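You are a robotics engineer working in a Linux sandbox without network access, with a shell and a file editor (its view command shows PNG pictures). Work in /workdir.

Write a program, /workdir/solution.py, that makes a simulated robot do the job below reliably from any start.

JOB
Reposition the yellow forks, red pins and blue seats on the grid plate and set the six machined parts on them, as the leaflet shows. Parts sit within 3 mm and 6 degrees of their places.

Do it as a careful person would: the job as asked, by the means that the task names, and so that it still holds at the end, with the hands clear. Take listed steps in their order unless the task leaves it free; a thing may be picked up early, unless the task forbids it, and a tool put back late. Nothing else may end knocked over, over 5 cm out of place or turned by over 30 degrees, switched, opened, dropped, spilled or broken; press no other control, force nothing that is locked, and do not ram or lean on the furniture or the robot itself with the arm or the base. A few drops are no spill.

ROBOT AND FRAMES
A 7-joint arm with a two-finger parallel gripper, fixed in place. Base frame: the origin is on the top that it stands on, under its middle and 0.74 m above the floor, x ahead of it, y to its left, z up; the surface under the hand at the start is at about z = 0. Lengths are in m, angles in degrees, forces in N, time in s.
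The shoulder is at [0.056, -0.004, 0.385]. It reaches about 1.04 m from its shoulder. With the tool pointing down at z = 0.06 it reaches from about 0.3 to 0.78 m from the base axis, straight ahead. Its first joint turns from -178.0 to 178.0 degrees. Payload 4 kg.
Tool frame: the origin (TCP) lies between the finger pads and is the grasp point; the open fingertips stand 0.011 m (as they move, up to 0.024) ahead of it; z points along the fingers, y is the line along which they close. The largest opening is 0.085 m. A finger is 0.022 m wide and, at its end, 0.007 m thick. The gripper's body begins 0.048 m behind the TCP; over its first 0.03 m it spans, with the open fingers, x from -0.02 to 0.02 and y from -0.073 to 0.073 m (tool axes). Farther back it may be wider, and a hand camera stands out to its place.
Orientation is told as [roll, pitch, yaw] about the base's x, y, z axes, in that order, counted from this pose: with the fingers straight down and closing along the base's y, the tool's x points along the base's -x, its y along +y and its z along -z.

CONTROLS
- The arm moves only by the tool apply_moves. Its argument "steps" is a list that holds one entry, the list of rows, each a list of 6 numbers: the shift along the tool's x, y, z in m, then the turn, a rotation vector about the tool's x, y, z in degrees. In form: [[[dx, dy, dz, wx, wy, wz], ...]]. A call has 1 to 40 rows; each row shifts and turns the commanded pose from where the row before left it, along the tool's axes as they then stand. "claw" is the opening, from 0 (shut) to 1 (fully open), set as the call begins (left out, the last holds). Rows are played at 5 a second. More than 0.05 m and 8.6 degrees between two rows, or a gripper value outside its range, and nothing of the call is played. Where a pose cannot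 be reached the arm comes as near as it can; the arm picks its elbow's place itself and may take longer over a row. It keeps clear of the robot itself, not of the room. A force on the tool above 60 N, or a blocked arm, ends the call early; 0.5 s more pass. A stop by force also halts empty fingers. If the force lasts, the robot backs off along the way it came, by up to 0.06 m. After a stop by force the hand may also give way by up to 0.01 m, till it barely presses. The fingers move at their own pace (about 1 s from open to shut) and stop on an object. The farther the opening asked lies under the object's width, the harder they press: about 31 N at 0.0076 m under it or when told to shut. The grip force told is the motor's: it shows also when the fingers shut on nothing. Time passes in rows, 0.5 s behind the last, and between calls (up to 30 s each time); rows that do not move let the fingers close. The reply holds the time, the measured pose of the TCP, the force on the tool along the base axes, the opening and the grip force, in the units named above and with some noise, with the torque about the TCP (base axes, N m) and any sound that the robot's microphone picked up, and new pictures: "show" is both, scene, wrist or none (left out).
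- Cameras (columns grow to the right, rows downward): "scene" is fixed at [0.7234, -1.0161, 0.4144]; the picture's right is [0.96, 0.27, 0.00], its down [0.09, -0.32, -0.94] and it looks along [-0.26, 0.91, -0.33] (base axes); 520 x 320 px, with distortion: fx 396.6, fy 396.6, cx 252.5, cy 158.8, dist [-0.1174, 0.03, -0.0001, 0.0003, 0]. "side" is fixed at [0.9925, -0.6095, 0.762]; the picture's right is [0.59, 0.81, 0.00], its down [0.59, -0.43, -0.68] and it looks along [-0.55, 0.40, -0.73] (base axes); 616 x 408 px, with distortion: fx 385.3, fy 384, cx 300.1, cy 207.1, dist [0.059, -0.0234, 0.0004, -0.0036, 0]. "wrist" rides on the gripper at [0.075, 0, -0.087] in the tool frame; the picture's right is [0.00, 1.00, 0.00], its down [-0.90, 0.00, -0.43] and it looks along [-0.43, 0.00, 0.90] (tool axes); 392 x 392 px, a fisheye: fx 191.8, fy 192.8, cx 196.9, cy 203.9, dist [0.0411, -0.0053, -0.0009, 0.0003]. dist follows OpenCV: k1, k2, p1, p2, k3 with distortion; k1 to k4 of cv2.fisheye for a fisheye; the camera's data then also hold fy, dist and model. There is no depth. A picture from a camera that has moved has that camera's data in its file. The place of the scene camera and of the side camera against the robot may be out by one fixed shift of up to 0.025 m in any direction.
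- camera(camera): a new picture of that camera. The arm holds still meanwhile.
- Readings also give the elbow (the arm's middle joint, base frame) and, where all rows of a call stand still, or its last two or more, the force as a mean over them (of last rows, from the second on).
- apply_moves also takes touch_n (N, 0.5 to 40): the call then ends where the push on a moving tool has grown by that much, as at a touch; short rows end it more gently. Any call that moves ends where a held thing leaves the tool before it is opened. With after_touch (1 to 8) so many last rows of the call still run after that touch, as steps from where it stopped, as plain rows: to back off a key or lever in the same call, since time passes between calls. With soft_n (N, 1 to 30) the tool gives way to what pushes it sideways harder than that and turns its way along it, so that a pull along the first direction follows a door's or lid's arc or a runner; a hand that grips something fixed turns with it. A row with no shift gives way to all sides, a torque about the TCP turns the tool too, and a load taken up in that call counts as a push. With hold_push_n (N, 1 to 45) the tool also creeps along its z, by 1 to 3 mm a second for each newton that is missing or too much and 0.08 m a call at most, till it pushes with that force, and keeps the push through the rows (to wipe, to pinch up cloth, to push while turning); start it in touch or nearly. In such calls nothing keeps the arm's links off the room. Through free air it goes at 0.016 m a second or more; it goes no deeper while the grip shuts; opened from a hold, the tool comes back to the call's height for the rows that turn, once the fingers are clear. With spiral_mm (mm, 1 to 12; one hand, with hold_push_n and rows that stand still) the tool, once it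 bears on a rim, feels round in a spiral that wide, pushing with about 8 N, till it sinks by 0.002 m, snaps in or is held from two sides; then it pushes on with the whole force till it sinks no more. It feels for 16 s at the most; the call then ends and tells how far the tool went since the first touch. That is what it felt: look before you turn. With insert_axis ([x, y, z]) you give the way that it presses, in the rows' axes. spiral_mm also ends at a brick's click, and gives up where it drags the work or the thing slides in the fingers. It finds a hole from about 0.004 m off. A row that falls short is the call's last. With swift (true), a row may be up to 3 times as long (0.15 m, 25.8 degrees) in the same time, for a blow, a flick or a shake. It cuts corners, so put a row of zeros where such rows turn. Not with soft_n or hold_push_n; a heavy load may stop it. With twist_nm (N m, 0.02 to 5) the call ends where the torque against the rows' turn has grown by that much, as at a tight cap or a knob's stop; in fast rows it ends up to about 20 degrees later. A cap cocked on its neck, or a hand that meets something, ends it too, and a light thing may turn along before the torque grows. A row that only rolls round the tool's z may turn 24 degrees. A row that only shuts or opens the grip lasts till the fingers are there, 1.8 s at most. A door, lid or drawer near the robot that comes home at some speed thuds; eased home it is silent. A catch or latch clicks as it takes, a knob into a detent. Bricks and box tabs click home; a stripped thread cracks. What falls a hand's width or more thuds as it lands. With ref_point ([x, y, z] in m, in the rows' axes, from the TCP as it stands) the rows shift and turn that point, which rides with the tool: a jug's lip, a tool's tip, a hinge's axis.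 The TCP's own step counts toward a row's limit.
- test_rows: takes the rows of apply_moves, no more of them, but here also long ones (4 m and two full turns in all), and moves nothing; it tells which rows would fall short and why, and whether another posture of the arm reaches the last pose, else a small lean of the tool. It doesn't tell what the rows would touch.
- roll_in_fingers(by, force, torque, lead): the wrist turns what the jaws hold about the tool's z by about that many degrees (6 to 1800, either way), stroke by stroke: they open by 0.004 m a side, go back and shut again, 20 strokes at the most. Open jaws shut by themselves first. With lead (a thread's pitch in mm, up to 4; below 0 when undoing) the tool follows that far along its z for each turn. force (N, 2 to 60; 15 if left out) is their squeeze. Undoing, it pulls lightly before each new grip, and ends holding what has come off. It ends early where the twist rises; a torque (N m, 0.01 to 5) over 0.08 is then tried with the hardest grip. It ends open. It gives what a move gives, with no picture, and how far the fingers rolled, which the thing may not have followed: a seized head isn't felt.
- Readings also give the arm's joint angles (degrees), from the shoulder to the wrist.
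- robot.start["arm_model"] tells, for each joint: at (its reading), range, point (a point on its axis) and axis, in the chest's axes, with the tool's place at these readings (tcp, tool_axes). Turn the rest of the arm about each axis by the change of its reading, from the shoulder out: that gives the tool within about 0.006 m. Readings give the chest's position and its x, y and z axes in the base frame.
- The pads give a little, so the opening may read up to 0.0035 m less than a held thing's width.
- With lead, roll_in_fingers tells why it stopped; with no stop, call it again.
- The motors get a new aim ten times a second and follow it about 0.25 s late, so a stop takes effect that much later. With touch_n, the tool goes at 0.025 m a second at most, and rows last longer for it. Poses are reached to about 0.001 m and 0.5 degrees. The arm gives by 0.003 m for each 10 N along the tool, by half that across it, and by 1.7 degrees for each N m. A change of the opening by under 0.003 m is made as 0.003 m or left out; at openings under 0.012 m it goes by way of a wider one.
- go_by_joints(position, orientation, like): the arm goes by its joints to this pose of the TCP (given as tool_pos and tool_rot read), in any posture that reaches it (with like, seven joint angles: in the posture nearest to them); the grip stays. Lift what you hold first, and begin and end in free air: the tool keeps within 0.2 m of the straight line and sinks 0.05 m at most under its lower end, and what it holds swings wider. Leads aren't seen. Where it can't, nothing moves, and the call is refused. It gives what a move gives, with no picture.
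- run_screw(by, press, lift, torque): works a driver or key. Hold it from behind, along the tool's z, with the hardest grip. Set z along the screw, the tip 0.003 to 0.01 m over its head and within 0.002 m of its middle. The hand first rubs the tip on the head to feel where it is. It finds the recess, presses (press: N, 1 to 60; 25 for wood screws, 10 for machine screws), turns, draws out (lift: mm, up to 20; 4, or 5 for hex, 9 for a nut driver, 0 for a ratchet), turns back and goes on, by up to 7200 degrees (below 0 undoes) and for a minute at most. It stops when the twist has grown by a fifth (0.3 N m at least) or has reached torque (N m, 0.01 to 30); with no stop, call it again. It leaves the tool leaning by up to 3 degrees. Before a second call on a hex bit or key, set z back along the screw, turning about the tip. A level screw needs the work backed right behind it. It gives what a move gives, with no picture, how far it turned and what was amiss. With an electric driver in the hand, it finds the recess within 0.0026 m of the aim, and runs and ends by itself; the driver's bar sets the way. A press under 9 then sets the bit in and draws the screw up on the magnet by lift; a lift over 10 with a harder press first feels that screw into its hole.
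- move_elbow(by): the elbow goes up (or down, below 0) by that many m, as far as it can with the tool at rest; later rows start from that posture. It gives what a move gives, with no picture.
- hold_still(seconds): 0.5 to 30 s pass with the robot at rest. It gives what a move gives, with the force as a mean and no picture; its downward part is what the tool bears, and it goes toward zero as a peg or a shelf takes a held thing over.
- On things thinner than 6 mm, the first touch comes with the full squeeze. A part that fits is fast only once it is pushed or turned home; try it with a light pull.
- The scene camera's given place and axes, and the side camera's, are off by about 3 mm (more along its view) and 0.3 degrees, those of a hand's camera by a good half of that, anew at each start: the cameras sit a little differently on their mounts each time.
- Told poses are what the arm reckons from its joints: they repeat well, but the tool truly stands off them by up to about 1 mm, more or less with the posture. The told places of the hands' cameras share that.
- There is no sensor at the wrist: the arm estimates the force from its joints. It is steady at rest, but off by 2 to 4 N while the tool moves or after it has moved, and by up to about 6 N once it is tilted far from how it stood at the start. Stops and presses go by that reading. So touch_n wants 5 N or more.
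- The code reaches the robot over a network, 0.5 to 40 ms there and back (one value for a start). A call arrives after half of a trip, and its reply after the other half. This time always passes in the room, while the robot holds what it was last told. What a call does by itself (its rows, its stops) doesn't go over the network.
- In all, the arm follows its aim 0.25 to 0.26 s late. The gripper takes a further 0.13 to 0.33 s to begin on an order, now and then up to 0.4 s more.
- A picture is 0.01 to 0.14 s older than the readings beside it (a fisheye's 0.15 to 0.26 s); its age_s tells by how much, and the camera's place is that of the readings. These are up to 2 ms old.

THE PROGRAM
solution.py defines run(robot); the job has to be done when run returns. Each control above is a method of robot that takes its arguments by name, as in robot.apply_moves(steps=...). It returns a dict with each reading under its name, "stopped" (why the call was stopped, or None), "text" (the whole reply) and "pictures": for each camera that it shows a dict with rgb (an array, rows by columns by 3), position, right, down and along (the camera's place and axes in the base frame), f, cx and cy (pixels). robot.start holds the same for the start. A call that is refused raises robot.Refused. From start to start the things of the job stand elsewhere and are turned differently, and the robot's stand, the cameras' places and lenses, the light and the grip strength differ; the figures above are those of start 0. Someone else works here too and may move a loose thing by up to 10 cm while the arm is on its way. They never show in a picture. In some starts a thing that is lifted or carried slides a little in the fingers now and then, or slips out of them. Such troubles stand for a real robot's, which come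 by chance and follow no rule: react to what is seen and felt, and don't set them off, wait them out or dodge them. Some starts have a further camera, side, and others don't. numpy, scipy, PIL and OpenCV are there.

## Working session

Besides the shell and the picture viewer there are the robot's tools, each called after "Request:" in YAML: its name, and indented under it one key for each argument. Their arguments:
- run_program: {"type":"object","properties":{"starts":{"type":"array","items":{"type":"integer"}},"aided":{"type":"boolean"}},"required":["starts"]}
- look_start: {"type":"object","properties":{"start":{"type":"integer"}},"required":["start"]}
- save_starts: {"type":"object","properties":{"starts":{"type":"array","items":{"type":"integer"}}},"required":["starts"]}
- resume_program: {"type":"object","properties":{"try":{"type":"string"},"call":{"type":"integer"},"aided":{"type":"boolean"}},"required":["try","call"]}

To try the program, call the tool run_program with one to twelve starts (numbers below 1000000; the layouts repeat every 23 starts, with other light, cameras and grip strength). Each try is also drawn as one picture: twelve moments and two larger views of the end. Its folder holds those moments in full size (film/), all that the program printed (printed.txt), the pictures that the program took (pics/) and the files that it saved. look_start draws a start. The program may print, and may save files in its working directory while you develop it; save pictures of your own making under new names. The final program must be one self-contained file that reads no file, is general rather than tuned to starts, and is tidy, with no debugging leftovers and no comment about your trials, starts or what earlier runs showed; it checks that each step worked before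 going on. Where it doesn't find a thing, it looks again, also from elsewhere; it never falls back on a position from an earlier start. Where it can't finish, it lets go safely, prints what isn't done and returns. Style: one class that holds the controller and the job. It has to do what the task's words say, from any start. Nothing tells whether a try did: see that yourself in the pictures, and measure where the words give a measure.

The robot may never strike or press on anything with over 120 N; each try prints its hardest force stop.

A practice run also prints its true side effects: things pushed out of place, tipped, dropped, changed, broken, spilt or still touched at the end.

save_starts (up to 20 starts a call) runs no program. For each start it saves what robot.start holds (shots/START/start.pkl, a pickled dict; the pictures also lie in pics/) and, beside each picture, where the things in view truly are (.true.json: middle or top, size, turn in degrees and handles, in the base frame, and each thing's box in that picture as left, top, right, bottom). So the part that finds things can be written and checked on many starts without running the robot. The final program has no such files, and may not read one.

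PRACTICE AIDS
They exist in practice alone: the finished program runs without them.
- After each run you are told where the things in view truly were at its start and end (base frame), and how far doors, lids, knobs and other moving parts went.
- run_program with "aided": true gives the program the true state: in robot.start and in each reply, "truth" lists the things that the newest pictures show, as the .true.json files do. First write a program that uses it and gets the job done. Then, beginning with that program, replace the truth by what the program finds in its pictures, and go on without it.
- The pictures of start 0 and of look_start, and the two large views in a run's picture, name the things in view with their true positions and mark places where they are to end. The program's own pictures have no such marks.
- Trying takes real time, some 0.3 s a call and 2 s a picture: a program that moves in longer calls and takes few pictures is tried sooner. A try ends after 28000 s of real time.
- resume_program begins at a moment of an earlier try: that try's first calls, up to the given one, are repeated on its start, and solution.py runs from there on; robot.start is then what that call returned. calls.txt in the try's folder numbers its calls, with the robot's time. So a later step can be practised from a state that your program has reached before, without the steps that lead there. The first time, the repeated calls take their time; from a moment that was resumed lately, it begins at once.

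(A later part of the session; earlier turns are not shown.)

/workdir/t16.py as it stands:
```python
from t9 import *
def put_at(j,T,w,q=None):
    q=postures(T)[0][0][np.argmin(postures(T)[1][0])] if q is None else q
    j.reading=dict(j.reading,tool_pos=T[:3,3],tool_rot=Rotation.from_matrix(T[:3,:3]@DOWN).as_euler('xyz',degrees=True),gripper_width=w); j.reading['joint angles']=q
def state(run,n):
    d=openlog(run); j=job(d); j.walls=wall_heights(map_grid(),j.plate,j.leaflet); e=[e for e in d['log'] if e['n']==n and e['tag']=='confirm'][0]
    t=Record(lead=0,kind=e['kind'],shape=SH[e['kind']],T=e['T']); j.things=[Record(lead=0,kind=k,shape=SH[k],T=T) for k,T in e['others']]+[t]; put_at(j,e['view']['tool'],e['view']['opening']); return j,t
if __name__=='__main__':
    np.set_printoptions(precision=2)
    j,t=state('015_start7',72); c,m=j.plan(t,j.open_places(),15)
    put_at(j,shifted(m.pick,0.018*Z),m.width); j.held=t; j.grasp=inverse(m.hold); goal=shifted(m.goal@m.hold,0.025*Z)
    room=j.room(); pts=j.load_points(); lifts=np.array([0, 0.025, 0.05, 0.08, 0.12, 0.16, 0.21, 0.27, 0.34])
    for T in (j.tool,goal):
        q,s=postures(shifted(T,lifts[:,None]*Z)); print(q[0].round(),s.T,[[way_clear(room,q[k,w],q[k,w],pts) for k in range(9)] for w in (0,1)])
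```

```bash
cd /workdir && cat src/k_ctl.py
```

```text
# ---------------------------------------------------------------- the robot

SETTLE = 4  # rows of rest before a picture, which is older than the readings beside it
OVER_LEAFLET = LEAFLET_HEIGHT + 0.07


class Trouble(Exception):
    """A step that did not come off."""


class FixtureSetter:
    """The controller and the job."""

    def __init__(self, robot):
        self.robot = robot
        self.reading = robot.start
        self.shapes = make_shapes()
        self.mount = np.eye(4)
        self.white = np.ones(3)
        self.plate = None
        self.floor = np.zeros(MAP_SIZE, np.float32)
        self.walls = np.zeros(MAP_SIZE, np.float32)
        self.leaflet = None
        self.things = []
        self.lost = []
        self.held = None
        self.grasp = None
        self.gripped = None
        self.picked = None
        self.camera = carry(inverse(self.tool), robot.start["pictures"]["wrist"]["position"])
        self.bans = []
        self.last = None
        self.studied = np.zeros(3)
        self.steps = [[make_place(*row) for row in step] for step in STEPS]
        self.places = sum(self.steps, [])

    # -- moving

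    @property
    def tool(self):
        R = Rotation.from_euler("xyz", self.reading["tool_rot"], degrees=True).as_matrix() @ DOWN
        return pose(R, self.reading["tool_pos"])

    @property
    def opening(self):
        return self.reading["gripper_width"]

    @property
    def joints(self):
        return np.array(self.reading["joint angles"], float)

    def note(self, reading):
        """Keeps a reading, and notices when the held thing slips."""
        before, self.reading = self.opening, reading
        if self.held is not None and (before - self.opening > 4 * MM or "left the tool" in str(reading["stopped"])):
            raise Trouble(f"the {self.held.kind} slipped")

    def glide(self, goals, step=0.04, rest=0, **options):
        """Moves straight through the poses.  Tells whether it got to the end unstopped."""
        rows, T = [], self.tool
        for goal in goals:
            shift, spin = goal[:3, 3] - T[:3, 3], rotation_vector(T[:3, :3].T @ goal[:3, :3])
            count = int(max(np.linalg.norm(shift) / step, np.degrees(np.linalg.norm(spin)) / 8)) + 1
            for k in range(count):
                R = T[:3, :3] @ Rotation.from_rotvec(spin * k / count).as_matrix()
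                rows.append(np.r_[R.T @ shift / count, np.degrees(spin) / count].tolist())
            T = goal
        rows += [[0.0] * 6] * rest
        for k in range(0, len(rows), 40):
            self.note(self.robot.apply_moves(steps=[rows[k:k + 40]], **options))
            if self.reading["stopped"]:
                return False
        return True

    def open_to(self, width):
        self.glide([], rest=1, claw=float(np.clip(width / MAX_OPENING, 0, 1)))

    def room(self, without=(), extra=()):
        solids = [carry(t.T, t.shape.solid) for t in self.things if t is not self.held
                  and not any(t is other for other in without)]
        return make_room(self.floor, self.walls, solids + list(extra))

    def load_points(self):
        """Points on the hand and on what it holds, in the tool frame."""
        points = hand_points(self.opening)[::2]
        return points if self.held is None else np.r_[points, carry(self.grasp, self.held.shape.skin)]

    def posture(self):
        """The present posture, as it would be with the elbow straight up."""
        both = postures(self.tool)[0][0]
        return both[np.argmin(abs(both - self.joints).sum(1))]

    def go_by_joints(self, q):
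        T = forward(q)[0]
        angles = Rotation.from_matrix(T[:3, :3] @ DOWN).as_euler("xyz", degrees=True)
        self.note(self.robot.go_by_joints(position=T[:3, 3].tolist(), orientation=angles.tolist(), like=q.tolist()))
        if self.reading["stopped"]:
            self.glide([shifted(self.tool, 0.05 * Z)], step=0.02)
            raise Trouble("the arm was stopped on its way")

    def swing(self, qa, qb, splits=3):
        """Goes by the joints from one posture to another, in parts that keep near a straight line."""
        path = forward(np.linspace(qa, qb, 21))[0][:, :3, 3]
        direct = np.linalg.norm(path - np.linspace(path[0], path[-1], 21), axis=1).max() < 0.15
        if not splits or direct and path[:, 2].min() > min(path[0, 2], path[-1, 2]) - 0.035:
            try:
                return self.go_by_joints(qb)
            except self.robot.Refused:
                if not splits:
                    raise Trouble("the arm refused a move") from None
        self.swing(qa, (qa + qb) / 2, splits - 1)
        self.swing((qa + qb) / 2, qb, splits - 1)

    def come_forward(self):
        """If the hand is behind the plate, brings it up over the leaflet and away from the bench's back."""
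        behind = carry(inverse(self.plate), self.tool[:3, 3])[1] - PLATE_HALF[1]
        if behind > 0.05:
            top = raised(self.tool, OVER_LEAFLET)
            self.glide([top, shifted(top, -behind * self.plate[:3, 1])], step=0.03)

    def retreat(self):
        """Gets the arm out of a tight spot: up, and round toward the plate."""
        here, room, points = self.tool, self.room(), self.load_points()
        swing = np.clip(wrap(heading(self.plate[:3, 3]) - heading(here[:3, 3])), -20, 20)
        out = unit(here[:3, 3] * [1, 1, 0]) * np.clip(0.55 - np.hypot(*here[:2, 3]), -0.08, 0.08)
        share = np.linspace(0, 1, 9)
        for rise in (0.02, 0.06, 0.12, 0.2, 0.3):
            path = pose(turn(Z, swing * share)) @ shifted(here, rise * Z + share[:, None] * out)
            if crowding(room, carry(path, points)).max() < 2:
                self.glide(path[::4], step=0.02)
                return
        self.come_forward()

    def route_from_above(self, top, ends, **options):
        """Rises to a pose, or farther, till there is a way by the joints from wherever the arm has put its elbow."""
        room, points = self.room(), self.load_points()
        for rise in (0.004, 0.04, 0.09, None, None):
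            if rise is None:
                self.retreat()
            elif rise < 0.01 or top[2, 3] < 0.5:
                self.glide([shifted(top, rise * Z)], **options)
            if stops := find_route(room, points, [(0, self.joints)], ends):
                return stops
        raise Trouble("no clear way for the arm")

    def travel(self, goal, **options):
        """Rises, goes over to above the goal and comes down to it."""
        room, points, now = self.room(), self.load_points(), self.posture()
        starts = [(cost, q) for cost, q, _ in ways_off(self.tool, room, points) if abs(q - now).max() < 100]
        ends = [(cost, q) for cost, q, sure in ways_off(goal, room, points) if sure]
        if not ends:
            raise Trouble("no clear way for the arm")
        stops = np.array(find_route(room, points, starts, ends) or [self.joints])
        # In rows the arm swings its elbow out as it likes, so only short and simple ways are gone in rows.
        rolled = abs(np.diff([self.joints, *stops], axis=0))[:, ::2].sum(0).max()
        if len(stops) == 2 and rolled < 28 and abs(stops[:, 5]).min() > 14:
            between = np.linspace(*stops, 2 + int(abs(stops[1] - stops[0]).max() / 12))
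            self.glide([*forward(between)[0], goal], rest=SETTLE, **options)
        else:
            stops = self.route_from_above(forward(stops[0])[0] if len(stops) > 1 else self.tool, ends, **options)
            for a, b in zip(stops, stops[1:]):
                self.swing(a, b)
            self.glide([goal], rest=SETTLE)
        if not self.is_at(goal, 8 * MM, 3):
            raise Trouble("the arm did not get where it should")

    def is_at(self, goal, distance, degrees):
        return np.linalg.norm((goal - self.tool)[:3, 3]) < distance and twist(goal, self.tool) < degrees

    # -- looking

    def picture(self):
        shot = self.robot.camera(camera="wrist")["pictures"]["wrist"]
        view = make_view(shot, self.mount, self.tool, self.opening)
        classify(view, self.white)
        if self.leaflet is not None:
            weigh(view, self.plate, self.leaflet)
        return view

    def squared(self, view):
        """The view, moved so that the plate's holes in it lie where they belong."""
        view.T = self.plate @ inverse(plate_as_seen(view, self.plate)) @ view.T
        return view

    def look_at(self, target, distance, side=None, unlike=()):
        """Takes a picture of a point, from as straight above as is handy.

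        side is the heading that the camera should have; unlike are views that
        this one should differ from.
        """
        eyes = target - SLANTS[:, :, 2] * distance
        R = SLANTS @ turn(Y, 8)
        goals = pose(R, eyes - R @ self.camera)
        q, strain = postures(goals)
        room = self.room()
        cost = strain + abs(q - self.posture()).max(2) / 90 + arm_crowding(room, q) / 2
        cost = cost.min(1) + (angle_between(SLANTS[:, :, 2], -Z) / 25) ** 2
        if side is not None:
            cost += (wrap(heading(R[:, :, 0]) - side) / 50) ** 2
        for view in unlike:
            cost += 6 * np.clip(1 - angle_between(view.T[:3, 3] - target, eyes - target) / 30, 0, 1)
        sight = np.linspace(eyes, target + 0.05 * Z, 30, axis=1)
        cost += 5 * ((room.tops[map_cells(sight)] > sight[..., 2]) | (stand_distance(sight) <= 0)).any(1)
        points = self.load_points()
        usable = [k for k in np.argsort(cost)[:150] if np.isfinite(cost[k])]
        at = carry(goals[usable], points)
        clear = (room.transit[map_cells(at)] < at[..., 2]).all(1) & (stand_distance(at).min(1, initial=1) > 0.02)
        for k in np.array(usable, int)[clear][:3]:
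            try:
                self.travel(goals[k])
                return self.picture()
            except Trouble:
                continue
        return None

    def look_for_plate(self):
        """Looks for the plate from high up and straight ahead, where the hand is clear of all that isn't known yet."""
        top = raised(self.tool, OVER_LEAFLET)
        self.glide([top, pose(top[:3, :3], [0.5, 0, top[2, 3]])], step=0.03)
        for x, (y, yaw) in itertools.product((0.5, 0.4, 0.58), ((0.1, 90), (0, 180), (-0.1, -90))):
            goal = pose(turn(Z, yaw) @ DOWN, [x, y, OVER_LEAFLET + 0.05])
            self.swing(self.joints, postures(goal)[0][0, 0])
            self.glide([goal], rest=SETTLE)
            if (plate := find_plate(self.picture())) is not None:
                return plate
        raise Trouble("the plate was not found")

    def find_the_plate(self):
        """Finds the plate and, from it, where the bench ends."""
        pictures = self.robot.start["pictures"]
        plates = (find_plate(make_view(pictures[name])) for name in ("wrist", "side", "scene") if name in pictures)
        plate = next((T for T in plates if T is not None), None)
        self.set_plate(self.look_for_plate() if plate is None else plate)
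        behind = carry(inverse(self.plate), map_grid())[..., 1] - PLATE_HALF[1]
        self.walls = np.select([behind > 0.27, behind > 0.05], [1.0, np.minimum(0.09 + 2 * (behind - 0.05), 0.28)],
                               0.09).astype(np.float32)
        self.come_forward()

    def set_plate(self, plate):
        self.plate = plate
        local = (map_grid() - plate[:3, 3]) @ plate[:3, :3]
        self.floor = (np.all(abs(local[..., :2]) < PLATE_HALF, -1) * PLATE_TOP).astype(np.float32)

    def survey(self):
        """Pictures the whole bench from above."""
        spots = [(0, 0.03, 0), (0.33, 0.08, -90), (0.33, -0.2, -90), (0, -0.22, -90), (-0.33, -0.2, 90),
                 (-0.33, 0.08, 90), (0, 0.05, 180)]
        views = []
        for x, y, side in spots:
            target = carry(self.plate, [x, y, -PLATE_TOP])
            while stand_distance(target + 0.08 * Z) < 0.06:
                target[:2] += unit(target[:2] - PLATFORM.mean(0)[:2]) * 0.01
            views.append(self.look_at(target, 0.33, heading(self.plate[:3, 0]) + side))
        return [view for view in views if view is not None]

    def take_stock(self):
        """Measures the plate, the camera, the leaflet and every thing on the bench."""
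        self.find_the_plate()
        views = self.survey()
        if len(views) < 3:
            raise Trouble("the bench could not be pictured")
        plate = next((T for T in map(find_plate, views) if T is not None), self.plate)
        plate, self.mount = calibrate(views, plate)
        self.set_plate(plate)
        self.white = white_balance(views, plate)
        for view in views:
            view.T = view.told @ self.mount
            classify(view, self.white)
        self.measure_leaflet(views)
        self.walls = wall_heights(map_grid(), plate, self.leaflet)
        self.discover(views, plate[:3, 3], 0.62)

    def measure_leaflet(self, views):
        leaflet = find_leaflet(views, self.plate)
        self.leaflet = self.leaflet if leaflet is None else leaflet
        if self.leaflet is None:
            raise Trouble("the leaflet was not found")
        for view in views:
            weigh(view, self.plate, self.leaflet)

    def missing(self):
        return [kind for kind, count in COUNTS.items() for _ in range(count - sum(t.kind == kind for t in self.things))]

    def recall(self, hopes, views, least):
        """Adds to the known things those missing ones that the views show where they are hoped to be."""
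        for thing in hopes:
            near = self.clear_views(thing, views) if thing.kind in self.missing() else []
            if len(near) > 1:
                fit, second = sorted((self.refit(thing, [view]) for view in near), key=lambda fit: -fit.quality)[:2]
                placed = self.is_placed(fit)
                agreed = placed and self.is_placed(second) or mean_shift(fit.shape, fit.T, second.T) < 4 * MM
                if agreed and second.quality > 0.8 * least and fit.quality > least + 0.2 * (not placed) \
                        and self.has_room(fit):
                    self.things.append(fit)

    def discover(self, views, middle, reach):
        """Adds to the known things those missing ones that the views show near a point, and what these cover."""
        parts = {t.kind for t in self.lost} - set(PEGGED)
        self.recall(self.lost[::-1] + [self.as_placed(p) for p in self.places if p.kind in parts], views, 0.42)
        phantoms = [t for t in self.lost if self.times_lost(t) > 3]
        self.things += recognise(self.shapes, self.missing(), self.things + phantoms, views, self.plate,
                                 self.leaflet, middle, reach)
        for thing in self.lost:
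            if thing.kind in PEGGED and thing.kind in self.missing() and self.is_placed(thing) \
                    and self.has_room(thing) and any(touching(thing, t) for t in self.things if t.kind not in PEGGED):
                self.things.append(make_thing(thing.kind, thing.shape, thing.T))

    def has_room(self, fit, instead=None):
        """Whether a thing can be where a fit puts it, for all the other things."""
        return not any(overlap(fit, t) for t in self.things
                       if t is not instead and (t.kind == fit.kind or not self.is_placed(t)))

    def clear_views(self, thing, views):
        """Those of the views that show the thing from near by, with little in front of it."""
        points, clear = carry(thing.T, thing.shape.inner), []
        around, others = self.neighbours(thing, 0.36), self.neighbours(thing)
        points = points[points[:, 2] >= np.percentile(points[:, 2], 35)]
        for view in best_views(views, points.mean(0)):
            eye = view.T[:3, 3]
            covered = np.any([~in_sight(view, points)] + [hidden(*other, points, eye) for other in around], 0)
            if np.linalg.norm(eye - points.mean(0)) < 0.36 and covered.mean() < 0.25 \
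                    and visible_edges(thing.shape, thing.T, view, others)[2].sum() > 20:
                clear.append(view)
        return clear

    def review(self, views):
        """Forgets the things that the views show to be gone from where they were, and lists them."""
        seen = [(thing, self.clear_views(thing, views)) for thing in self.things if self.times_lost(thing) < 2]
        gone = [thing for thing, near in seen if near and self.refit(thing, near, 4).quality < 0.2]
        for thing in gone:
            self.forget(thing)
        return gone

    def forget(self, thing):
        self.things = [t for t in self.things if t is not thing]
        self.lost.append(thing)

    def times_lost(self, thing):
        """How often such a thing was given up right where this one is."""
        return sum(t.kind == thing.kind and np.linalg.norm((t.T - thing.T)[:3, 3]) < 4 * MM for t in self.lost)

    def search(self, spot, views=(), widely=True):
        """Looks for missing things round a spot from several sides, then, if widely, over the whole bench."""
        views = list(views)
        self.walls = np.maximum(self.walls, 0.08)
        try:
            for distance in (0.24, 0.24, 0.32, 0.32):
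                view = self.look_at(spot * [1, 1, 0] + PLATE_TOP * Z, distance, unlike=views)
                views += [] if view is None else [self.squared(view)]
                if len(views) > 1:
                    self.review(views)
                    self.discover(views, spot, distance * 0.8)
                if not self.missing():
                    break
            if self.missing() and widely or has_shifted(self.leaflet, views):
                overview = self.survey()
                if has_shifted(self.leaflet, overview):
                    self.measure_leaflet(overview)
                self.review(overview)
                self.discover(overview, self.plate[:3, 3], 0.78)
                self.recall([self.as_placed(place) for place in self.places], views + overview, 0.3)
        finally:
            self.walls = wall_heights(map_grid(), self.plate, self.leaflet)

    def comb_bench(self, kind):
        """Searches one part of the bench after another.  Tells whether a thing of the kind turned up."""
        before = self.missing().count(kind)
        for k, (x, y) in enumerate(BENCH_PARTS):
            self.search(carry(self.plate, [x, y, 0]), widely=k % 5 == 0)
            if self.missing().count(kind) < before:
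                return True
        return False

    def find_anew(self, thing, views=()):
        self.forget(thing)
        self.search(carry(thing.T, thing.shape.middle), views)

    def as_placed(self, place):
        return make_thing(place.kind, self.shapes[place.kind], self.plate @ place.on_plate)

    def neighbours(self, thing, reach=0.12):
        return [(t.shape, t.T) for t in self.things if t is not thing and t is not self.held
                and np.linalg.norm((t.T - thing.T)[:3, 3]) < reach]

    def refit(self, thing, views, reach=6, anew=False):
        """The thing as the views show it near where it was, or right on its place if that suits them as well.

        With anew, all the other ways in which it could lie there are tried too.
        """
        kind, shape, others = thing.kind, thing.shape, self.neighbours(thing)
        best = fitted_either_way(kind, shape, thing.T, views, reach, others, thing.lead)
        if anew:
            rivals = candidates(kind, shape, views, carry(thing.T, shape.middle) * [1, 1, 0], self.plate, others)
            best = max([best] + [fit for fit in rivals if fit.merit > best.merit + 0.08 and self.has_room(fit, thing)],
                       key=lambda fit: fit.merit)
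        for place in self.places:
            if self.sits(thing, place, 3) or self.sits(best, place, 3):
                goals = self.plate @ place.on_plate @ symmetries(kind)
                goal = goals[np.argmin(twist(goals, thing.T))]
                loose = (1, 1, 0.02, 15 if kind == "shaft" else 0.02, 0.02, 1)
                T, quality = fit_pose(shape, goal, views, loose, self.plate[:3, :3], 4, others=others)
                seated = make_thing(kind, shape, T, quality)
                if quality > best.quality - 0.15 and self.sits(seated, place, 1.5):
                    seated.T = T if kind == "shaft" else goal
                    return seated
        return best

    def confirm(self, thing, view):
        """Measures the thing anew in a close view.  If it isn't there, it is searched for."""
        fit = self.refit(thing, [view], anew=not self.is_placed(thing))
        if fit.quality > (0.33 if mean_shift(thing.shape, thing.T, fit.T) < 3.5 * MM or self.is_placed(fit) else 0.48):
            thing.T, thing.lead = fit.T, fit.lead
            return True
        self.find_anew(thing, [view])
        return False
```

```bash
cd /workdir && cat src/l_job.py
```

```text
    # -- planning

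    def sits(self, thing, place, slack=1.0):
        """Whether the thing is on the place."""
        if thing.kind != place.kind:
            return False
        goals = self.plate @ place.on_plate @ symmetries(thing.kind)
        off = carry(goals, thing.shape.middle) - carry(thing.T, thing.shape.middle)
        if thing.kind in (*ROUND, "shaft"):
            axis = 0 if thing.kind == "shaft" else 2
            turned = angle_between(goals[:, :3, axis], thing.T[:3, axis])
        else:
            turned = twist(goals, thing.T)
        return bool(np.any((np.linalg.norm(off, axis=1) < 2.4 * MM * slack) & (turned < 4.5 * slack)))

    def is_placed(self, thing):
        return any(self.sits(thing, place) for place in self.places)

    def has_rolled(self, thing):
        """Whether the thing is the shaft, in its forks, with no flat lying level."""
        return thing.kind == "shaft" and self.is_placed(thing) and \
            angle_between(up_in("shaft", 0, 0), thing.T[2, :3]).min() > 5.3

    def filled(self, place):
        return any(self.sits(thing, place) for thing in self.things)

    def stations(self, thing, places, room, without=()):
        """The stations at those of the places that no stray thing covers."""
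        strays = [carry(t.T, t.shape.skin) for t in self.things
                  if not any(t is other for other in (thing, *without)) and not self.is_placed(t)]
        strays = np.concatenate(strays or [np.full((1, 3), 9.0)]) @ [1, 1j, 0]
        stations = []
        for place in places:
            T = place.T if place.on_plate is None else self.plate @ place.on_plate
            near = strays[abs(strays - T[:2, 3] @ [1, 1j]) < 0.1]
            if abs(near[:, None] - carry(T, thing.shape.skin) @ [1, 1j, 0]).min(initial=1) > 4 * MM:
                stations.append(make_station(thing, T, room, self.bans))
                stations[-1].place = place
        return stations

    def stopovers(self, thing, room, keep_off=()):
        """Free holes and places on the bench where the thing can be left for a while."""
        holes = []
        for place in hole_places(thing.kind):
            at = carry(self.plate @ place.on_plate, thing.shape.skin)
            if room.transit[map_cells(at)].max() < PLATE_TOP + MARGINS[3] + MM:
                holes.append((abs(np.linalg.norm(at.mean(0)[:2]) - 0.48), place, at.mean(0)))
        holes = [place for _, place, at in sorted(holes, key=lambda h: h[0])
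                 if all(np.linalg.norm(at - point) > 0.11 for point in keep_off)]
        ways = [way for lie, way in zip(LYING[thing.kind], thing.shape.ways) if lie in STABLE[thing.kind]]
        bench = [Record(on_plate=None, T=shifted(T, spot)) for spot in free_spots(room, self.plate, 3, keep_off)
                 for way in ways for T in way.T[::3]]
        return holes[:30 if thing.kind == "fork" else 6] + bench

    def plan(self, thing, places, regrip=2 * REGRIP_COST, without=()):
        """The cost and the first move of the best way for a thing to one of the places.

        Stopovers are considered if the direct way costs more than regrip.
        """
        room = self.room([thing, *without])
        start = make_station(thing, thing.T, room, self.bans, self.tool)
        ends = self.stations(thing, places, room, without)
        way = cheapest_way(thing, start, [], ends)
        if way[0] > regrip and ends and np.isfinite(start.best).any():
            stops = self.stations(thing, self.stopovers(thing, room), room, without)
            way = min(way, cheapest_way(thing, start, stops, ends), key=lambda w: w[0])
        return way

    def plan_with_grasp(self, move):
        """A move that suits the way in which the held thing now sits, or None."""
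        hold = inverse(self.grasp)[None]
        grips = Record(hold=hold, heads=hold, width=np.array([move.width]), cost=np.zeros(1), family=np.zeros(1, int))
        thing = Record(kind=self.held.kind, shape=Record(**{**vars(self.held.shape), "grips": grips}))
        room = self.room()
        for places in ([move.place], self.stopovers(thing, room)):
            ends = self.stations(thing, places, room, [self.held])
            new = cheapest_way(thing, in_the_hand(self.tool @ self.grasp), [], ends)[1]
            if new is not None:
                return new
        return None

    def blockers(self, thing, places):
        """Stray things without which there would be a way for the thing."""
        points = [carry(thing.T, thing.shape.middle)] + [(self.plate @ place.on_plate)[:3, 3] for place in places]
        gaps = [(min(np.linalg.norm(carry(t.T, t.shape.skin) - point, axis=1).min() for point in points), t)
                for t in self.things if t is not thing and not self.is_placed(t)]
        near = [t for gap, t in sorted(gaps, key=lambda g: g[0]) if gap < 0.17]
        if not near or self.plan(thing, places, without=near)[1] is None:
            return []
        for other in near[::-1]:
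            fewer = [t for t in near if t is not other]
            if self.plan(thing, places, without=fewer)[1] is not None:
                near = fewer
        return near

    # -- handling

    def hover(self, thing, move):
        """Goes to just short of a grip and looks.  Tells whether the thing and its neighbours are still there."""
        try:
            self.travel(move.pick @ pose(p=-BACK_OFF * Z), claw=move.opening / MAX_OPENING)
        except Trouble:
            self.bans.append(move.pick)
            raise
        view = self.picture()
        if not self.confirm(thing, view):
            if self.times_lost(thing) > 1:
                self.bans.append(move.pick)
            return False
        gone = self.review([view])
        if gone:
            self.search(carry(gone[0].T, gone[0].shape.middle), [view])
        return not gone

    def pick(self, thing, move):
        """Grips the thing from the pose over it and lifts it clear."""
        near = move.pick @ pose(p=-14 * MM * Z)
        self.glide([move.pick @ pose(p=-BACK_OFF * Z), near], step=0.012, claw=move.opening / MAX_OPENING)
        self.glide([move.pick], step=0.005, touch_n=10)
        tool = self.tool
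        if self.is_at(move.pick, 3.5 * MM, 3):
            self.open_to(0)
        if not -4.5 * MM < self.opening - move.width < 3 * MM:
            self.bans.append(move.pick)
            self.withdraw(move.opening)
            self.find_anew(thing)
            raise Trouble(f"the grip on the {thing.kind} failed")
        off = carry(inverse(move.pick), tool[:3, 3]) * [1, 0, 1]
        self.held, self.picked = thing, tool
        self.grasp = self.gripped = inverse(move.hold @ pose(p=off))
        self.glide([shifted(self.tool, 18 * MM * Z)], step=0.01)
        rise = np.concatenate([carry(shifted(self.tool, h * Z), self.load_points()) for h in (0.02, 0.04, 0.06, 0.09)])
        if stand_distance(rise).min() < 6 * MM:
            self.glide([self.tool @ pose(p=-BACK_OFF * Z)], step=0.015)

    def withdraw(self, opening):
        """Opens the fingers and draws them back."""
        if self.held is not None:
            self.held.T, self.held = self.tool @ self.grasp, None
        self.open_to(opening)
        self.glide([self.tool @ pose(p=-BACK_OFF * Z)], step=0.02, rest=SETTLE)

    def measure_grasp(self, view, trust):
        """Sees how the thing sits in the fingers.

        It counts as sitting as it was gripped unless the picture says otherwise;
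        the more trust there is, the plainer the picture has to show a turn.
        """
        shape, axes, pivot = self.held.shape, self.tool[:3, :3], self.tool @ pose(p=10 * MM * Z)
        gripped, last, turned = self.tool @ self.gripped, self.tool @ self.grasp, axes @ self.picked[:3, :3].T
        downs = [-Z] + [-turned[:, 2]] * bool(turned[2, 2] < 0.8)
        slides = [0 * Z] + [far * MM * down for far in (5, 10, 16) for down in downs]
        starts = [shifted(pivot @ pose(turn(Y, angle)) @ inverse(pivot) @ last, slide)
                  for angle in (0, -12, 12, -25, 25) for slide in slides]
        fits = [fit_pose(shape, gripped, [view], (1.5, 1.5, 0.6, 0.7, 0.7, 1), turned, 4)]
        fits += [fit_pose(shape, start, [view], (4, 0.7, 4, 2, 6, 2), axes, 6) for start in starts]
        trust *= soft(fits[0][1], 0.3, 0.2)
        ends = [ends_agree(shape, T, [view]) if self.held.kind in ROUND else 0 for T, _ in fits]
        merits = [quality + ends[k] / 3 - trust * min(twist(T, gripped) / 55, 0.3) - 0.1 * (k > 0)
                  for k, (T, quality) in enumerate(fits)]
        T, quality = fits[np.argmax(merits)]
        if quality > 0.3:
            self.grasp = inverse(self.tool) @ T

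    def aim(self, move, plate):
        """The tool's pose that sets the held thing on its place."""
        goal = plate @ inverse(self.plate) @ move.goal
        if self.held.kind in (*ROUND, "shaft"):
            axis, play = (X, 0.1) if self.held.kind == "shaft" else (Z, 20)
            spins = pose(turn(axis, np.arange(-play, play, 0.25)))
            goal = goal @ spins[np.argmin(twist(goal @ spins, self.tool @ self.grasp))]
        return goal @ inverse(self.grasp)

    def push_home(self, home, depth):
        """Slides the held thing down onto its place.  Tells whether it got there."""
        press = MM if self.held.kind == "shaft" else 3.5 * MM
        self.glide([shifted(home, (depth + 3 * MM) * Z)], step=0.01)
        self.glide([shifted(home, (depth - 2 * MM) * Z), shifted(home, -press * Z)], step=0.003, touch_n=15)
        if self.tool[2, 3] - home[2, 3] > 3 * MM:
            self.note(self.robot.apply_moves(steps=[[[0.0] * 6] * 5], hold_push_n=10, spiral_mm=4,
                                             insert_axis=(-self.tool[2, :3]).tolist()))
        return self.tool[2, 3] - home[2, 3] < 3 * MM

    def lower(self, goal):
        """Takes the held thing to the bench, feels for it and lets go."""
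        self.travel(shifted(goal, 0.015 * Z))
        self.glide([shifted(goal, -0.035 * Z)], step=0.004, touch_n=10)
        self.grasp = inverse(self.tool) @ shifted(self.tool @ self.grasp, (goal - self.tool)[2, 3] * Z)
        self.glide([shifted(self.tool, MM * Z)])
        self.withdraw(self.opening + ROOM_TO_OPEN)

    def put(self, move):
        """Carries the held thing to its place, sets it there and lets go."""
        planned, home, trust = self.grasp, move.goal @ inverse(self.grasp), 1.0
        for _ in range(7):
            if move.place.on_plate is None:
                return self.lower(home)
            over = (move.place.depth + 19 * MM) * Z
            if self.is_at(shifted(home, over), 0.04, 25):
                self.glide([raised(self.tool, home[2, 3] + over[2]), shifted(home, over)], step=0.01, rest=SETTLE)
            else:
                self.travel(shifted(home, over))
            view = self.picture()
            self.measure_grasp(view, trust)
            middle = self.held.shape.middle
            slid = np.linalg.norm(carry(planned, middle) - carry(self.grasp, middle))
            if slid > 4 * MM or twist(planned, self.grasp) > 8:
                planned, move = self.grasp, self.plan_with_grasp(move)
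                if move is None:
                    break
                home = move.goal @ inverse(self.grasp)
                continue
            home = self.aim(move, plate_as_seen(view, self.plate))
            if self.is_at(shifted(home, over), 5 * MM, 5):
                if self.push_home(home, move.place.depth):
                    self.glide([shifted(self.tool, MM * Z)])
                    return self.withdraw(move.width + ROOM_TO_OPEN)
                trust /= 3
        raise Trouble(f"the {self.held.kind} did not go onto its place")

    def set_down(self):
        """Lowers the held thing onto a free spot of the bench; it may hang lower in the fingers than it was gripped."""
        self.grasp = inverse(self.tool) @ shifted(self.tool @ self.grasp, -0.02 * Z)
        for spot in free_spots(self.room(), self.plate, 3):
            for R in (self.tool[:3, :3], turn(Z, heading(spot) - heading(self.tool[:3, 3])) @ self.tool[:3, :3],
                      turn(Z, heading(spot) + 90) @ DOWN):
                at = self.load_points() @ R.T
                goal = pose(R, spot - at[np.argmin(at[:, 2])])
                if np.isfinite(postures(goal)[1]).any():
                    return self.lower(goal)
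        raise Trouble("no free spot was found on the bench")

    def recover(self):
        """After a mishap: empties the hand, and finds what it held."""
        thing, self.reading = self.held, self.robot.hold_still(seconds=1.0)
        if self.opening > 2.5 * MM:
            self.glide([shifted(self.tool, 0.03 * Z)], step=0.015)
            self.set_down()
            self.confirm(thing, self.picture())
        else:
            self.held, spot = None, self.tool[:3, 3]
            self.forget(thing)
            above = shifted(self.tool, max(0.03, 0.13 - spot[2]) * Z)
            if not self.glide([above], step=0.02):
                self.glide([above], step=0.02)
            self.open_to(MAX_OPENING)
            self.search(spot)

    def drag(self, thing):
        """Draws a thing that can't be gripped toward more room, with the fingertips on its back."""
        tool, by = plan_drag(thing, self.room([thing]), self.plate)
        if tool is None:
            raise Trouble(f"no grip was found for the {thing.kind}")
        self.open_to(0)
        self.travel(shifted(tool, 0.015 * Z))
        self.glide([shifted(tool, -4 * MM * Z)], step=0.003, touch_n=6)
        self.glide([shifted(self.tool, by)], step=0.004, hold_push_n=6, insert_axis=(-self.tool[2, :3]).tolist())
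        self.glide([shifted(self.tool, 0.05 * Z)], step=0.02)
        self.open_to(MAX_OPENING)

    # -- the job

    def bring(self, thing, places):
        """Makes the first move of the thing's way to one of the places.  Tells whether there is a way."""
        if thing.lead < 0.3 and self.times_lost(thing) < 2:
            view = self.look_at(carry(thing.T, thing.shape.middle), 0.17)
            if view is not None and not self.confirm(thing, view):
                return True
        for looks in range(5):
            move = self.plan(thing, places, REGRIP_COST * (2 if thing is not self.last else 5))[1]
            if move is None:
                return False
            if not (looks and self.is_at(move.pick @ pose(p=-BACK_OFF * Z), 15 * MM, 16)):
                planned = thing.T
                if not self.hover(thing, move):
                    break
                if looks < 2 or mean_shift(thing.shape, planned, thing.T) > 2.5 * MM:
                    continue
            self.pick(thing, move)
            self.bans.append(move.goal @ move.hold)
            self.put(move)
            self.bans, self.last = [], thing
            self.confirm(thing, self.squared(self.picture()))
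            break
        return True

    def make_way(self, thing, places):
        """Where no grip suits: looks more closely; after that, moves what is in the way or drags the thing free."""
        middle = carry(thing.T, thing.shape.middle)
        if np.linalg.norm(self.studied - middle) < 8 * MM:
            busy = [middle] + [(self.plate @ place.on_plate)[:3, 3] for place in self.places]
            blockers = self.blockers(thing, places)
            if any(self.bring(other, self.stopovers(other, self.room([other]), busy)) for other in blockers):
                return
            thing = (blockers + [thing])[0]
            self.drag(thing)
        self.studied, self.bans = middle, []
        self.find_anew(thing)

    def advance(self, spare, places):
        """Does the next thing toward getting one of the spare things onto one of the places."""
        costs = np.array([self.plan(thing, places, np.inf)[0] for thing in spare])
        # Awkward things go first, while the plate is still empty round their places.
        order = np.argsort(np.where(costs < 2 * REGRIP_COST, -costs, -np.inf))
        order = sorted(order, key=lambda k: spare[k] is not self.last)
        if not any(self.bring(spare[k], places) for k in order):
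            self.make_way(spare[order[0]], places)

    def open_places(self):
        """The unfilled places of the first step that isn't done."""
        unfilled = ([p for p in step if not self.filled(p)] for step in self.steps)
        return next((places for places in unfilled if places), [])

    def fill_places(self):
        """Works through the steps in their order; a mishap is put right before going on."""
        tries = collections.Counter()
        while places := self.open_places():
            kind = places[0].kind
            tries[kind, len(places)] += 1
            if tries[kind, len(places)] > 24:
                raise Trouble(f"the {kind} would not go on")
            spare = [t for t in self.things if t.kind == kind and not self.is_placed(t)]
            rolled = next(filter(self.has_rolled, self.things), None)
            try:
                if self.held:
                    self.recover()
                elif rolled and tries["rolled"] < 3:
                    tries["rolled"] += 1
                    self.bring(rolled, [place for place in self.places if place.kind == rolled.kind])
                elif spare:
                    self.advance(spare, places)
                elif not self.comb_bench(kind):
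                    break
            except Exception as trouble:
                print(f"Trying again: {trouble}.")
        if places:
            raise Trouble(f"a {places[0].kind} is nowhere to be seen")

    def inspect(self):
        """Looks once more at the machined parts; each can only lie right if what bears it does."""
        views = [self.look_at(carry(self.plate, [x, y, 0.02]), 0.22) for x, y in ((-0.09, -0.01), (0.12, 0.05))]
        views = [self.squared(view) for view in views if view is not None]
        for thing in [t for t in self.things if t.kind not in PEGGED]:
            middle = carry(thing.T, thing.shape.middle)
            near = self.clear_views(thing, views)
            if not near or not self.is_placed(fit := self.refit(thing, near[:1])) or fit.quality < 0.45:
                view = self.look_at(middle, 0.17, unlike=near)
                if view is not None:
                    self.confirm(thing, self.squared(view))

    def leave(self):
        """Lets go of whatever is in the hand and lifts the hand clear."""
        for _ in range(3):
            try:
                if self.held:
                    self.recover()
                return self.glide([raised(self.tool, 0.2)], claw=1.0)
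            except (Trouble, self.robot.Refused) as trouble:
                print(f"While letting go: {trouble}.")

    def do_job(self):
        try:
            self.take_stock()
            for _ in range(3):
                self.fill_places()
                self.inspect()
                if not self.open_places():
                    break
        except Exception as trouble:
            print(f"Stopping: {trouble}.")
        self.leave()
        undone = [f"{p.kind} at {'-'.join(p.holes)}" for p in self.places if not self.filled(p)]
        print(f"Not done: {', '.join(undone)}." if undone else "All is in place.")
```

View /workdir/runs/042_start92001/film.png

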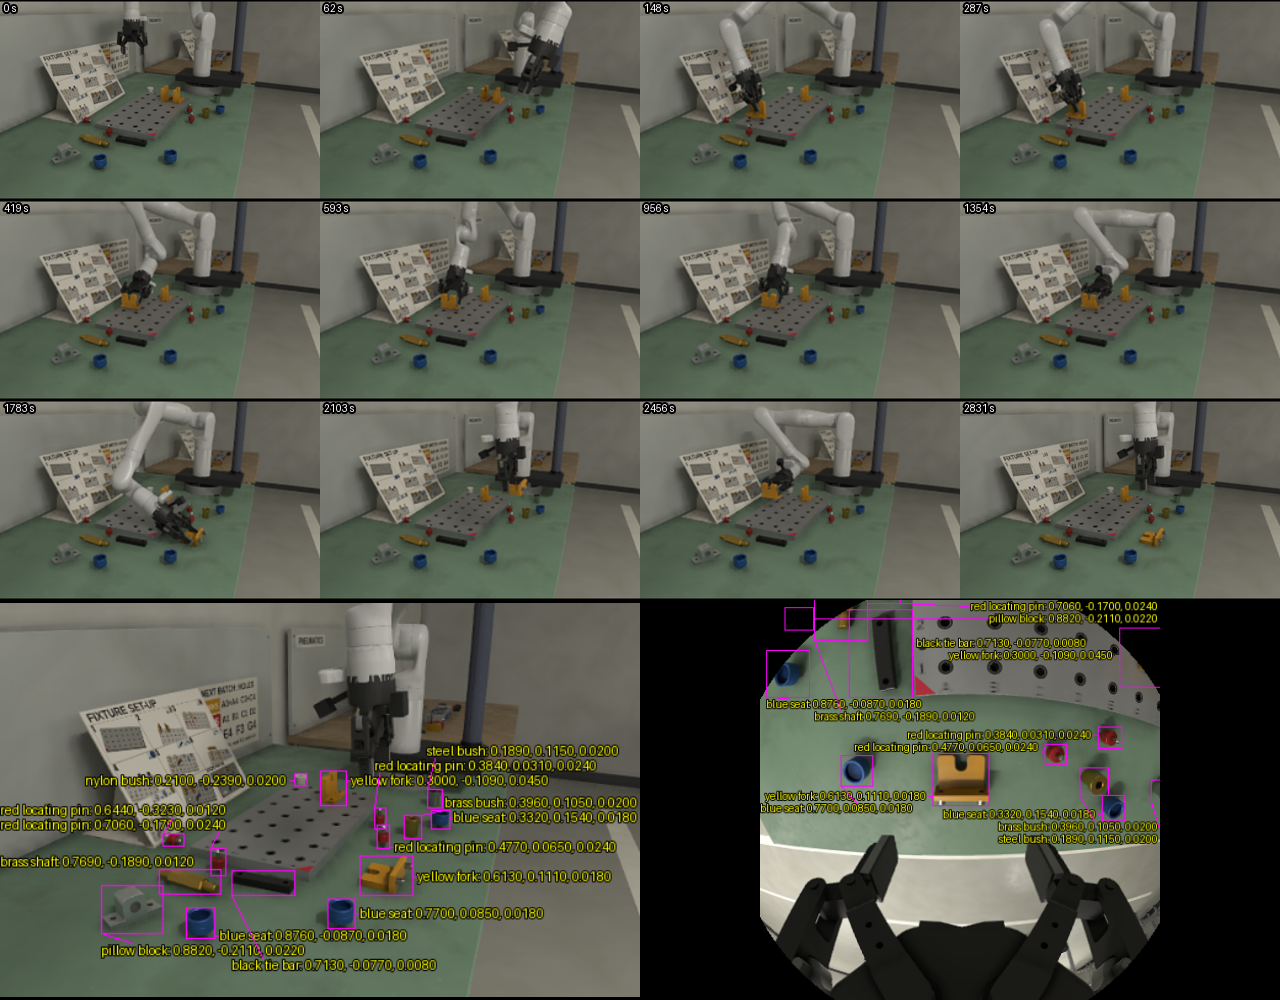

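```bash
cd /workdir && sed -n 1,120p runs/042_start92001/calls.txt | cut -c1-170; ls runs/042_start92001/pics | head -30; cat pv.py
```

```text
1 15.7 s apply_moves
2 17.3 s go_by_joints
3 18.8 s apply_moves
4 18.8 s camera
5 20.0 s apply_moves
6 24.9 s go_by_joints
7 26.8 s apply_moves
8 26.8 s camera
9 28.4 s apply_moves
10 43.5 s go_by_joints
11 45.0 s apply_moves
12 45.0 s camera
13 46.4 s apply_moves
14 49.1 s go_by_joints
15 50.7 s apply_moves
16 50.7 s camera
17 52.0 s apply_moves
18 56.3 s go_by_joints
19 60.5 s go_by_joints
20 62.1 s apply_moves
21 62.1 s camera
22 65.9 s apply_moves
23 66.0 s camera
24 67.3 s apply_moves
25 70.7 s go_by_joints
26 72.2 s apply_moves
27 72.3 s camera
28 102.8 s apply_moves
29 107.5 s go_by_joints
30 112.3 s go_by_joints
31 113.8 s apply_moves
32 113.9 s camera
33 116.8 s apply_moves
34 118.0 s apply_moves
35 119.3 s apply_moves
36 120.2 s apply_moves
37 121.5 s apply_moves
38 125.2 s go_by_joints
39 126.7 s apply_moves
40 126.8 s camera
41 128.8 s apply_moves
42 130.5 s apply_moves
43 147.6 s apply_moves
44 149.6 s apply_moves
45 149.6 s camera
46 152.2 s apply_moves
47 153.9 s apply_moves
48 171.0 s apply_moves
49 172.9 s apply_moves
50 173.0 s camera
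51 175.1 s apply_moves
52 176.8 s apply_moves
53 193.9 s apply_moves
54 195.9 s apply_moves
55 195.9 s camera
56 198.4 s apply_moves
57 200.2 s apply_moves
58 217.3 s apply_moves
59 219.2 s apply_moves
60 219.3 s camera
61 221.4 s apply_moves
62 223.2 s apply_moves
63 240.3 s apply_moves
64 242.2 s apply_moves
65 242.3 s camera
66 244.8 s apply_moves
67 246.5 s apply_moves
68 263.6 s apply_moves
69 265.5 s apply_moves
70 265.6 s camera
71 268.1 s apply_moves
72 269.8 s apply_moves
73 286.9 s apply_moves
74 288.5 s hold_still
75 289.6 s apply_moves
76 291.3 s apply_moves
77 293.3 s go_by_joints
78 295.0 s apply_moves
79 297.8 s apply_moves
80 298.6 s apply_moves
81 299.7 s apply_moves
82 301.6 s apply_moves
83 301.6 s camera
84 304.0 s apply_moves
85 306.7 s go_by_joints
86 308.2 s apply_moves
87 308.3 s camera
88 316.5 s apply_moves
89 321.5 s go_by_joints
90 323.1 s apply_moves
91 323.1 s camera
92 326.1 s apply_moves
93 327.2 s apply_moves
94 329.0 s apply_moves
95 330.0 s apply_moves
96 331.2 s apply_moves
97 340.9 s go_by_joints
98 343.7 s apply_moves
99 343.7 s camera
100 347.1 s apply_moves
101 348.9 s apply_moves
102 366.1 s apply_moves
103 368.3 s apply_moves
104 368.3 s camera
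105 371.6 s apply_moves
106 373.4 s apply_moves
107 390.5 s apply_moves
108 392.7 s apply_moves
109 392.7 s camera
110 396.9 s apply_moves
111 396.9 s camera
112 400.6 s apply_moves
113 402.3 s apply_moves
114 419.5 s apply_moves
115 421.6 s apply_moves
116 421.6 s camera
117 425.8 s apply_moves
118 429.9 s go_by_joints
119 434.9 s go_by_joints
120 436.7 s apply_moves
000_scene.json
000_scene.png
000_side.json
000_side.png
000_wrist.json
000_wrist.png
005_wrist.json
005_wrist.png
010_wrist.json
010_wrist.png
015_wrist.json
015_wrist.png
020_wrist.json
020_wrist.png
027_wrist.json
027_wrist.png
029_wrist.json
029_wrist.png
034_wrist.json
034_wrist.png
041_wrist.json
041_wrist.png
051_wrist.json
051_wrist.png
057_wrist.json
057_wrist.png
063_wrist.json
063_wrist.png
069_wrist.json
069_wrist.png
# views from the saved pictures of a run without log; calibration from a logged run of the same start
from t16 import *
import json
np.set_printoptions(precision=1,suppress=True)
def pic(run,n,d,opening=0.085):
    js=json.load(open(f'runs/{run}/pics/{n:03d}_wrist.json')); js['rgb']=cv2.imread(f'runs/{run}/pics/{n:03d}_wrist.png')[...,::-1]
    e=d['log'][0]['view']; cam=inverse(e['tool'])@e['told']
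    v=make_view(js,d['mount']); v.tool=v.told@inverse(cam); v.opening=opening
    classify(v,d['white']); weigh(v,d['plate'],d['leaflet']); return v
```

```bash
cd /workdir && rm -f v/a.png && python3 -c "
import cv2,numpy as np,glob
fs=sorted(glob.glob('runs/042_start92001/pics/*_wrist.png'),key=lambda f:int(f.split('/')[-1].split('_')[0]))
print([f.split('/')[-1][:3] for f in fs[:40]])
sel=[fs[i] for i in (1,7,8,9,10,19)]
ims=[cv2.imread(f) for f in sel]
cv2.imwrite('v/a.png',np.vstack([np.hstack(ims[:3]),np.hstack(ims[3:])]))
print(sel)
"; cat src/d_plate.py
```

```text
['000', '005', '010', '015', '020', '027', '029', '034', '041', '051', '057', '063', '069', '075', '081', '087', '101', '106', '111', '120', '126', '132', '134', '140', '151', '153', '164', '170', '175', '181', '187', '192', '198', '212', '216', '221', '223', '232', '238', '243']
['runs/042_start92001/pics/005_wrist.png', 'runs/042_start92001/pics/034_wrist.png', 'runs/042_start92001/pics/041_wrist.png', 'runs/042_start92001/pics/051_wrist.png', 'runs/042_start92001/pics/057_wrist.png', 'runs/042_start92001/pics/120_wrist.png']
# ---------------------------------------------------------------- the plate

PITCH, PLATE_TOP = 60 * MM, 20 * MM
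PLATE_HALF = np.array([220, 125]) * MM
PLATE_BOX = np.r_[-PLATE_HALF, -PLATE_TOP], np.r_[PLATE_HALF, -1.5 * MM]
HOLE_NAMES = [column + row for column in "ABCDEFG" for row in "1234"]
HOLES = np.array([[(i - 3) * PITCH, (j - 1.5) * PITCH, 0] for i in range(7) for j in range(4)])
RED_CORNER = np.array([-213, -118, 0]) * MM


def dark_spots(view):
    """Places at the plate's height that look like its holes."""
    step = 2 * MM
    eye = view.T[:3, 3]
    grid = level_grid(np.arange(0.05, 1.1, step), np.arange(-0.85, 0.85, step), PLATE_TOP)
    flat = sample(view.rgb.astype(np.float32), project(view, grid))
    grey = np.log(flat.mean(2) + 8)
    ring = cv2.getStructuringElement(cv2.MORPH_ELLIPSE, (15, 15))
    depth = cv2.GaussianBlur(cv2.morphologyEx(grey, cv2.MORPH_BLACKHAT, ring), (0, 0), 2.5)
    peak = (depth == cv2.dilate(depth, ring)) & (depth > 0.2)
    peak &= unit(eye - grid)[..., 2] > 0.25
    order = np.argsort(-depth[peak])[:200]
    return grid[peak][order, :2]


def find_plate(view):
    """The plate's pose (x from column A to G, y from row 1 to 4), or None."""
    spots = dark_spots(view) @ [1, 1j]
    apart = spots[None] - spots[:, None]
    best, cells = 0, None
    for i, j in zip(*np.nonzero(np.triu(abs(abs(apart) - PITCH) < 5 * MM))):
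        origin, step = spots[i], apart[i, j]
        for reach in (1.5, 3.5, 6.5):
            at = (spots - origin) / step
            near = (abs(at - np.round(at)) < 0.1) & (abs(at) < reach)
            if near.sum() < 4:
                break
            design = np.stack([np.ones(near.sum()), np.round(at[near])], 1)
            origin, step = np.linalg.lstsq(design, spots[near], rcond=None)[0]
        if near.sum() > best and abs(abs(step) - PITCH) < 5 * MM:
            best, cells, lattice = near.sum(), np.round(at[near]), (origin, step)
    if best < 14:
        return None
    windows = []
    for way in (1, 1j):
        c = cells / way
        for a, b in itertools.product(range(-6, 1), range(-3, 1)):
            inside = (c.real > a - 0.5) & (c.real < a + 6.5) & (c.imag > b - 0.5) & (c.imag < b + 3.5)
            windows.append((inside.sum(), lattice[0] + lattice[1] * way * complex(a + 3, b + 1.5), lattice[1] * way))
    windows.sort(key=lambda w: -w[0])
    if windows[0][0] < max(14, windows[1][0] + 2):
        return None
    _, middle, along = windows[0]
    plates = [pose(turn(Z, np.angle(along, deg=True) + flip), [middle.real, middle.imag, PLATE_TOP])
              for flip in (0, 180)]
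    patch = RED_CORNER + level_grid(*[np.linspace(-4 * MM, 4 * MM, 5)] * 2, 0).reshape(-1, 3)
    colours = [sample(view.rgb.astype(np.float32), project(view, carry(T, patch))) for T in plates]
    red = [np.mean(c[:, 0] > 1.35 * np.maximum(c[:, 1], c[:, 2]) + 5) for c in colours]
    if abs(red[0] - red[1]) < 0.25:
        return None
    return plates[int(np.argmax(red))]


def measure_holes(view, plate, reach=6 * MM):
    """Numbers and pixels of the empty holes that the view shows clearly."""
    step, half = 0.5 * MM, 23
    slack = round(reach / step)
    radius = np.hypot(*np.mgrid[-half:half + 1, -half:half + 1]) * step
    template = (soft(radius, 5.7 * MM, MM) + soft(radius, 9 * MM, MM)).astype(np.float32)
    side = np.arange(-half - slack, half + slack + 1) * step
    patch = level_grid(side, side, 0) @ plate[:3, :3].T
    grey = view.rgb.mean(2, dtype=np.float32)
    holes = carry(plate, HOLES)
    steep = unit(view.T[:3, 3] - holes)[:, 2] > 0.3
    numbers, pixels = [], []
    for k in np.nonzero(steep & in_sight(view, holes))[0]:
        fit = cv2.matchTemplate(sample(grey, project(view, holes[k] + patch)), template, cv2.TM_CCOEFF_NORMED)
        _, top, _, (x, y) = cv2.minMaxLoc(fit)
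        if top > 0.85 and 0 < min(x, y) and max(x, y) < 2 * slack:
            lines = (fit[y, x - 1:x + 2], fit[y - 1:y + 2, x])
            fine = [0.5 * (a - c) / min(a + c - 2 * b, -1e-9) for a, b, c in lines]
            numbers.append(k)
            pixels.append(project(view, carry(plate, HOLES[k] + np.r_[np.add([x, y], fine) - slack, 0] * step)))
    return np.array(numbers, int), np.reshape(pixels, (-1, 2))


def calibrate(views, plate):
    """The plate's pose and the hand camera's true mount, from the holes in several views."""
    seen = [(view, *measure_holes(view, plate, 10 * MM)) for view in views]
    seen = [s for s in seen if len(s[1]) >= 6]
    doubt = np.r_[[20, 20, 0.3, 20], [1.5] * 3, [3] * 3, np.tile([0.5] * 3 + [0.7] * 3, len(seen))] * MM

    def place(x):
        return plate @ small_pose(np.r_[x[:3], 0, 0, x[3]])

    def misfit(x):
        errors = [x / doubt * 0.15]
        for k, (view, numbers, pixels) in enumerate(seen):
            moved = Record(**{**vars(view), "T": view.told @ small_pose(x[4:10]) @ small_pose(x[10 + 6 * k:])})
            errors.append((project(moved, carry(place(x), HOLES[numbers])) - pixels).ravel())
        return np.concatenate(errors)

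    x = least_squares(misfit, np.zeros(len(doubt)), x_scale=doubt, loss="soft_l1", f_scale=0.4).x
    return place(x), small_pose(x[4:10])


def plate_as_seen(view, plate):
    """The plate's pose according to this view, which shares the arm's small errors."""
    numbers, pixels = measure_holes(view, plate, 4 * MM)
    if len(numbers) < 3:
        return plate
    pivot = pose(p=HOLES[numbers].mean(0))
    doubt = np.array([1.5, 1.5, 1.2, 1.5, 1.5, 2]) * MM

    def place(x):
        return plate @ pivot @ small_pose(x) @ inverse(pivot)

    def misfit(x):
        return np.r_[x / doubt * 0.2, (project(view, carry(place(x), HOLES[numbers])) - pixels).ravel()]

    return place(least_squares(misfit, np.zeros(6), x_scale=doubt, loss="soft_l1", f_scale=0.3).x)
```

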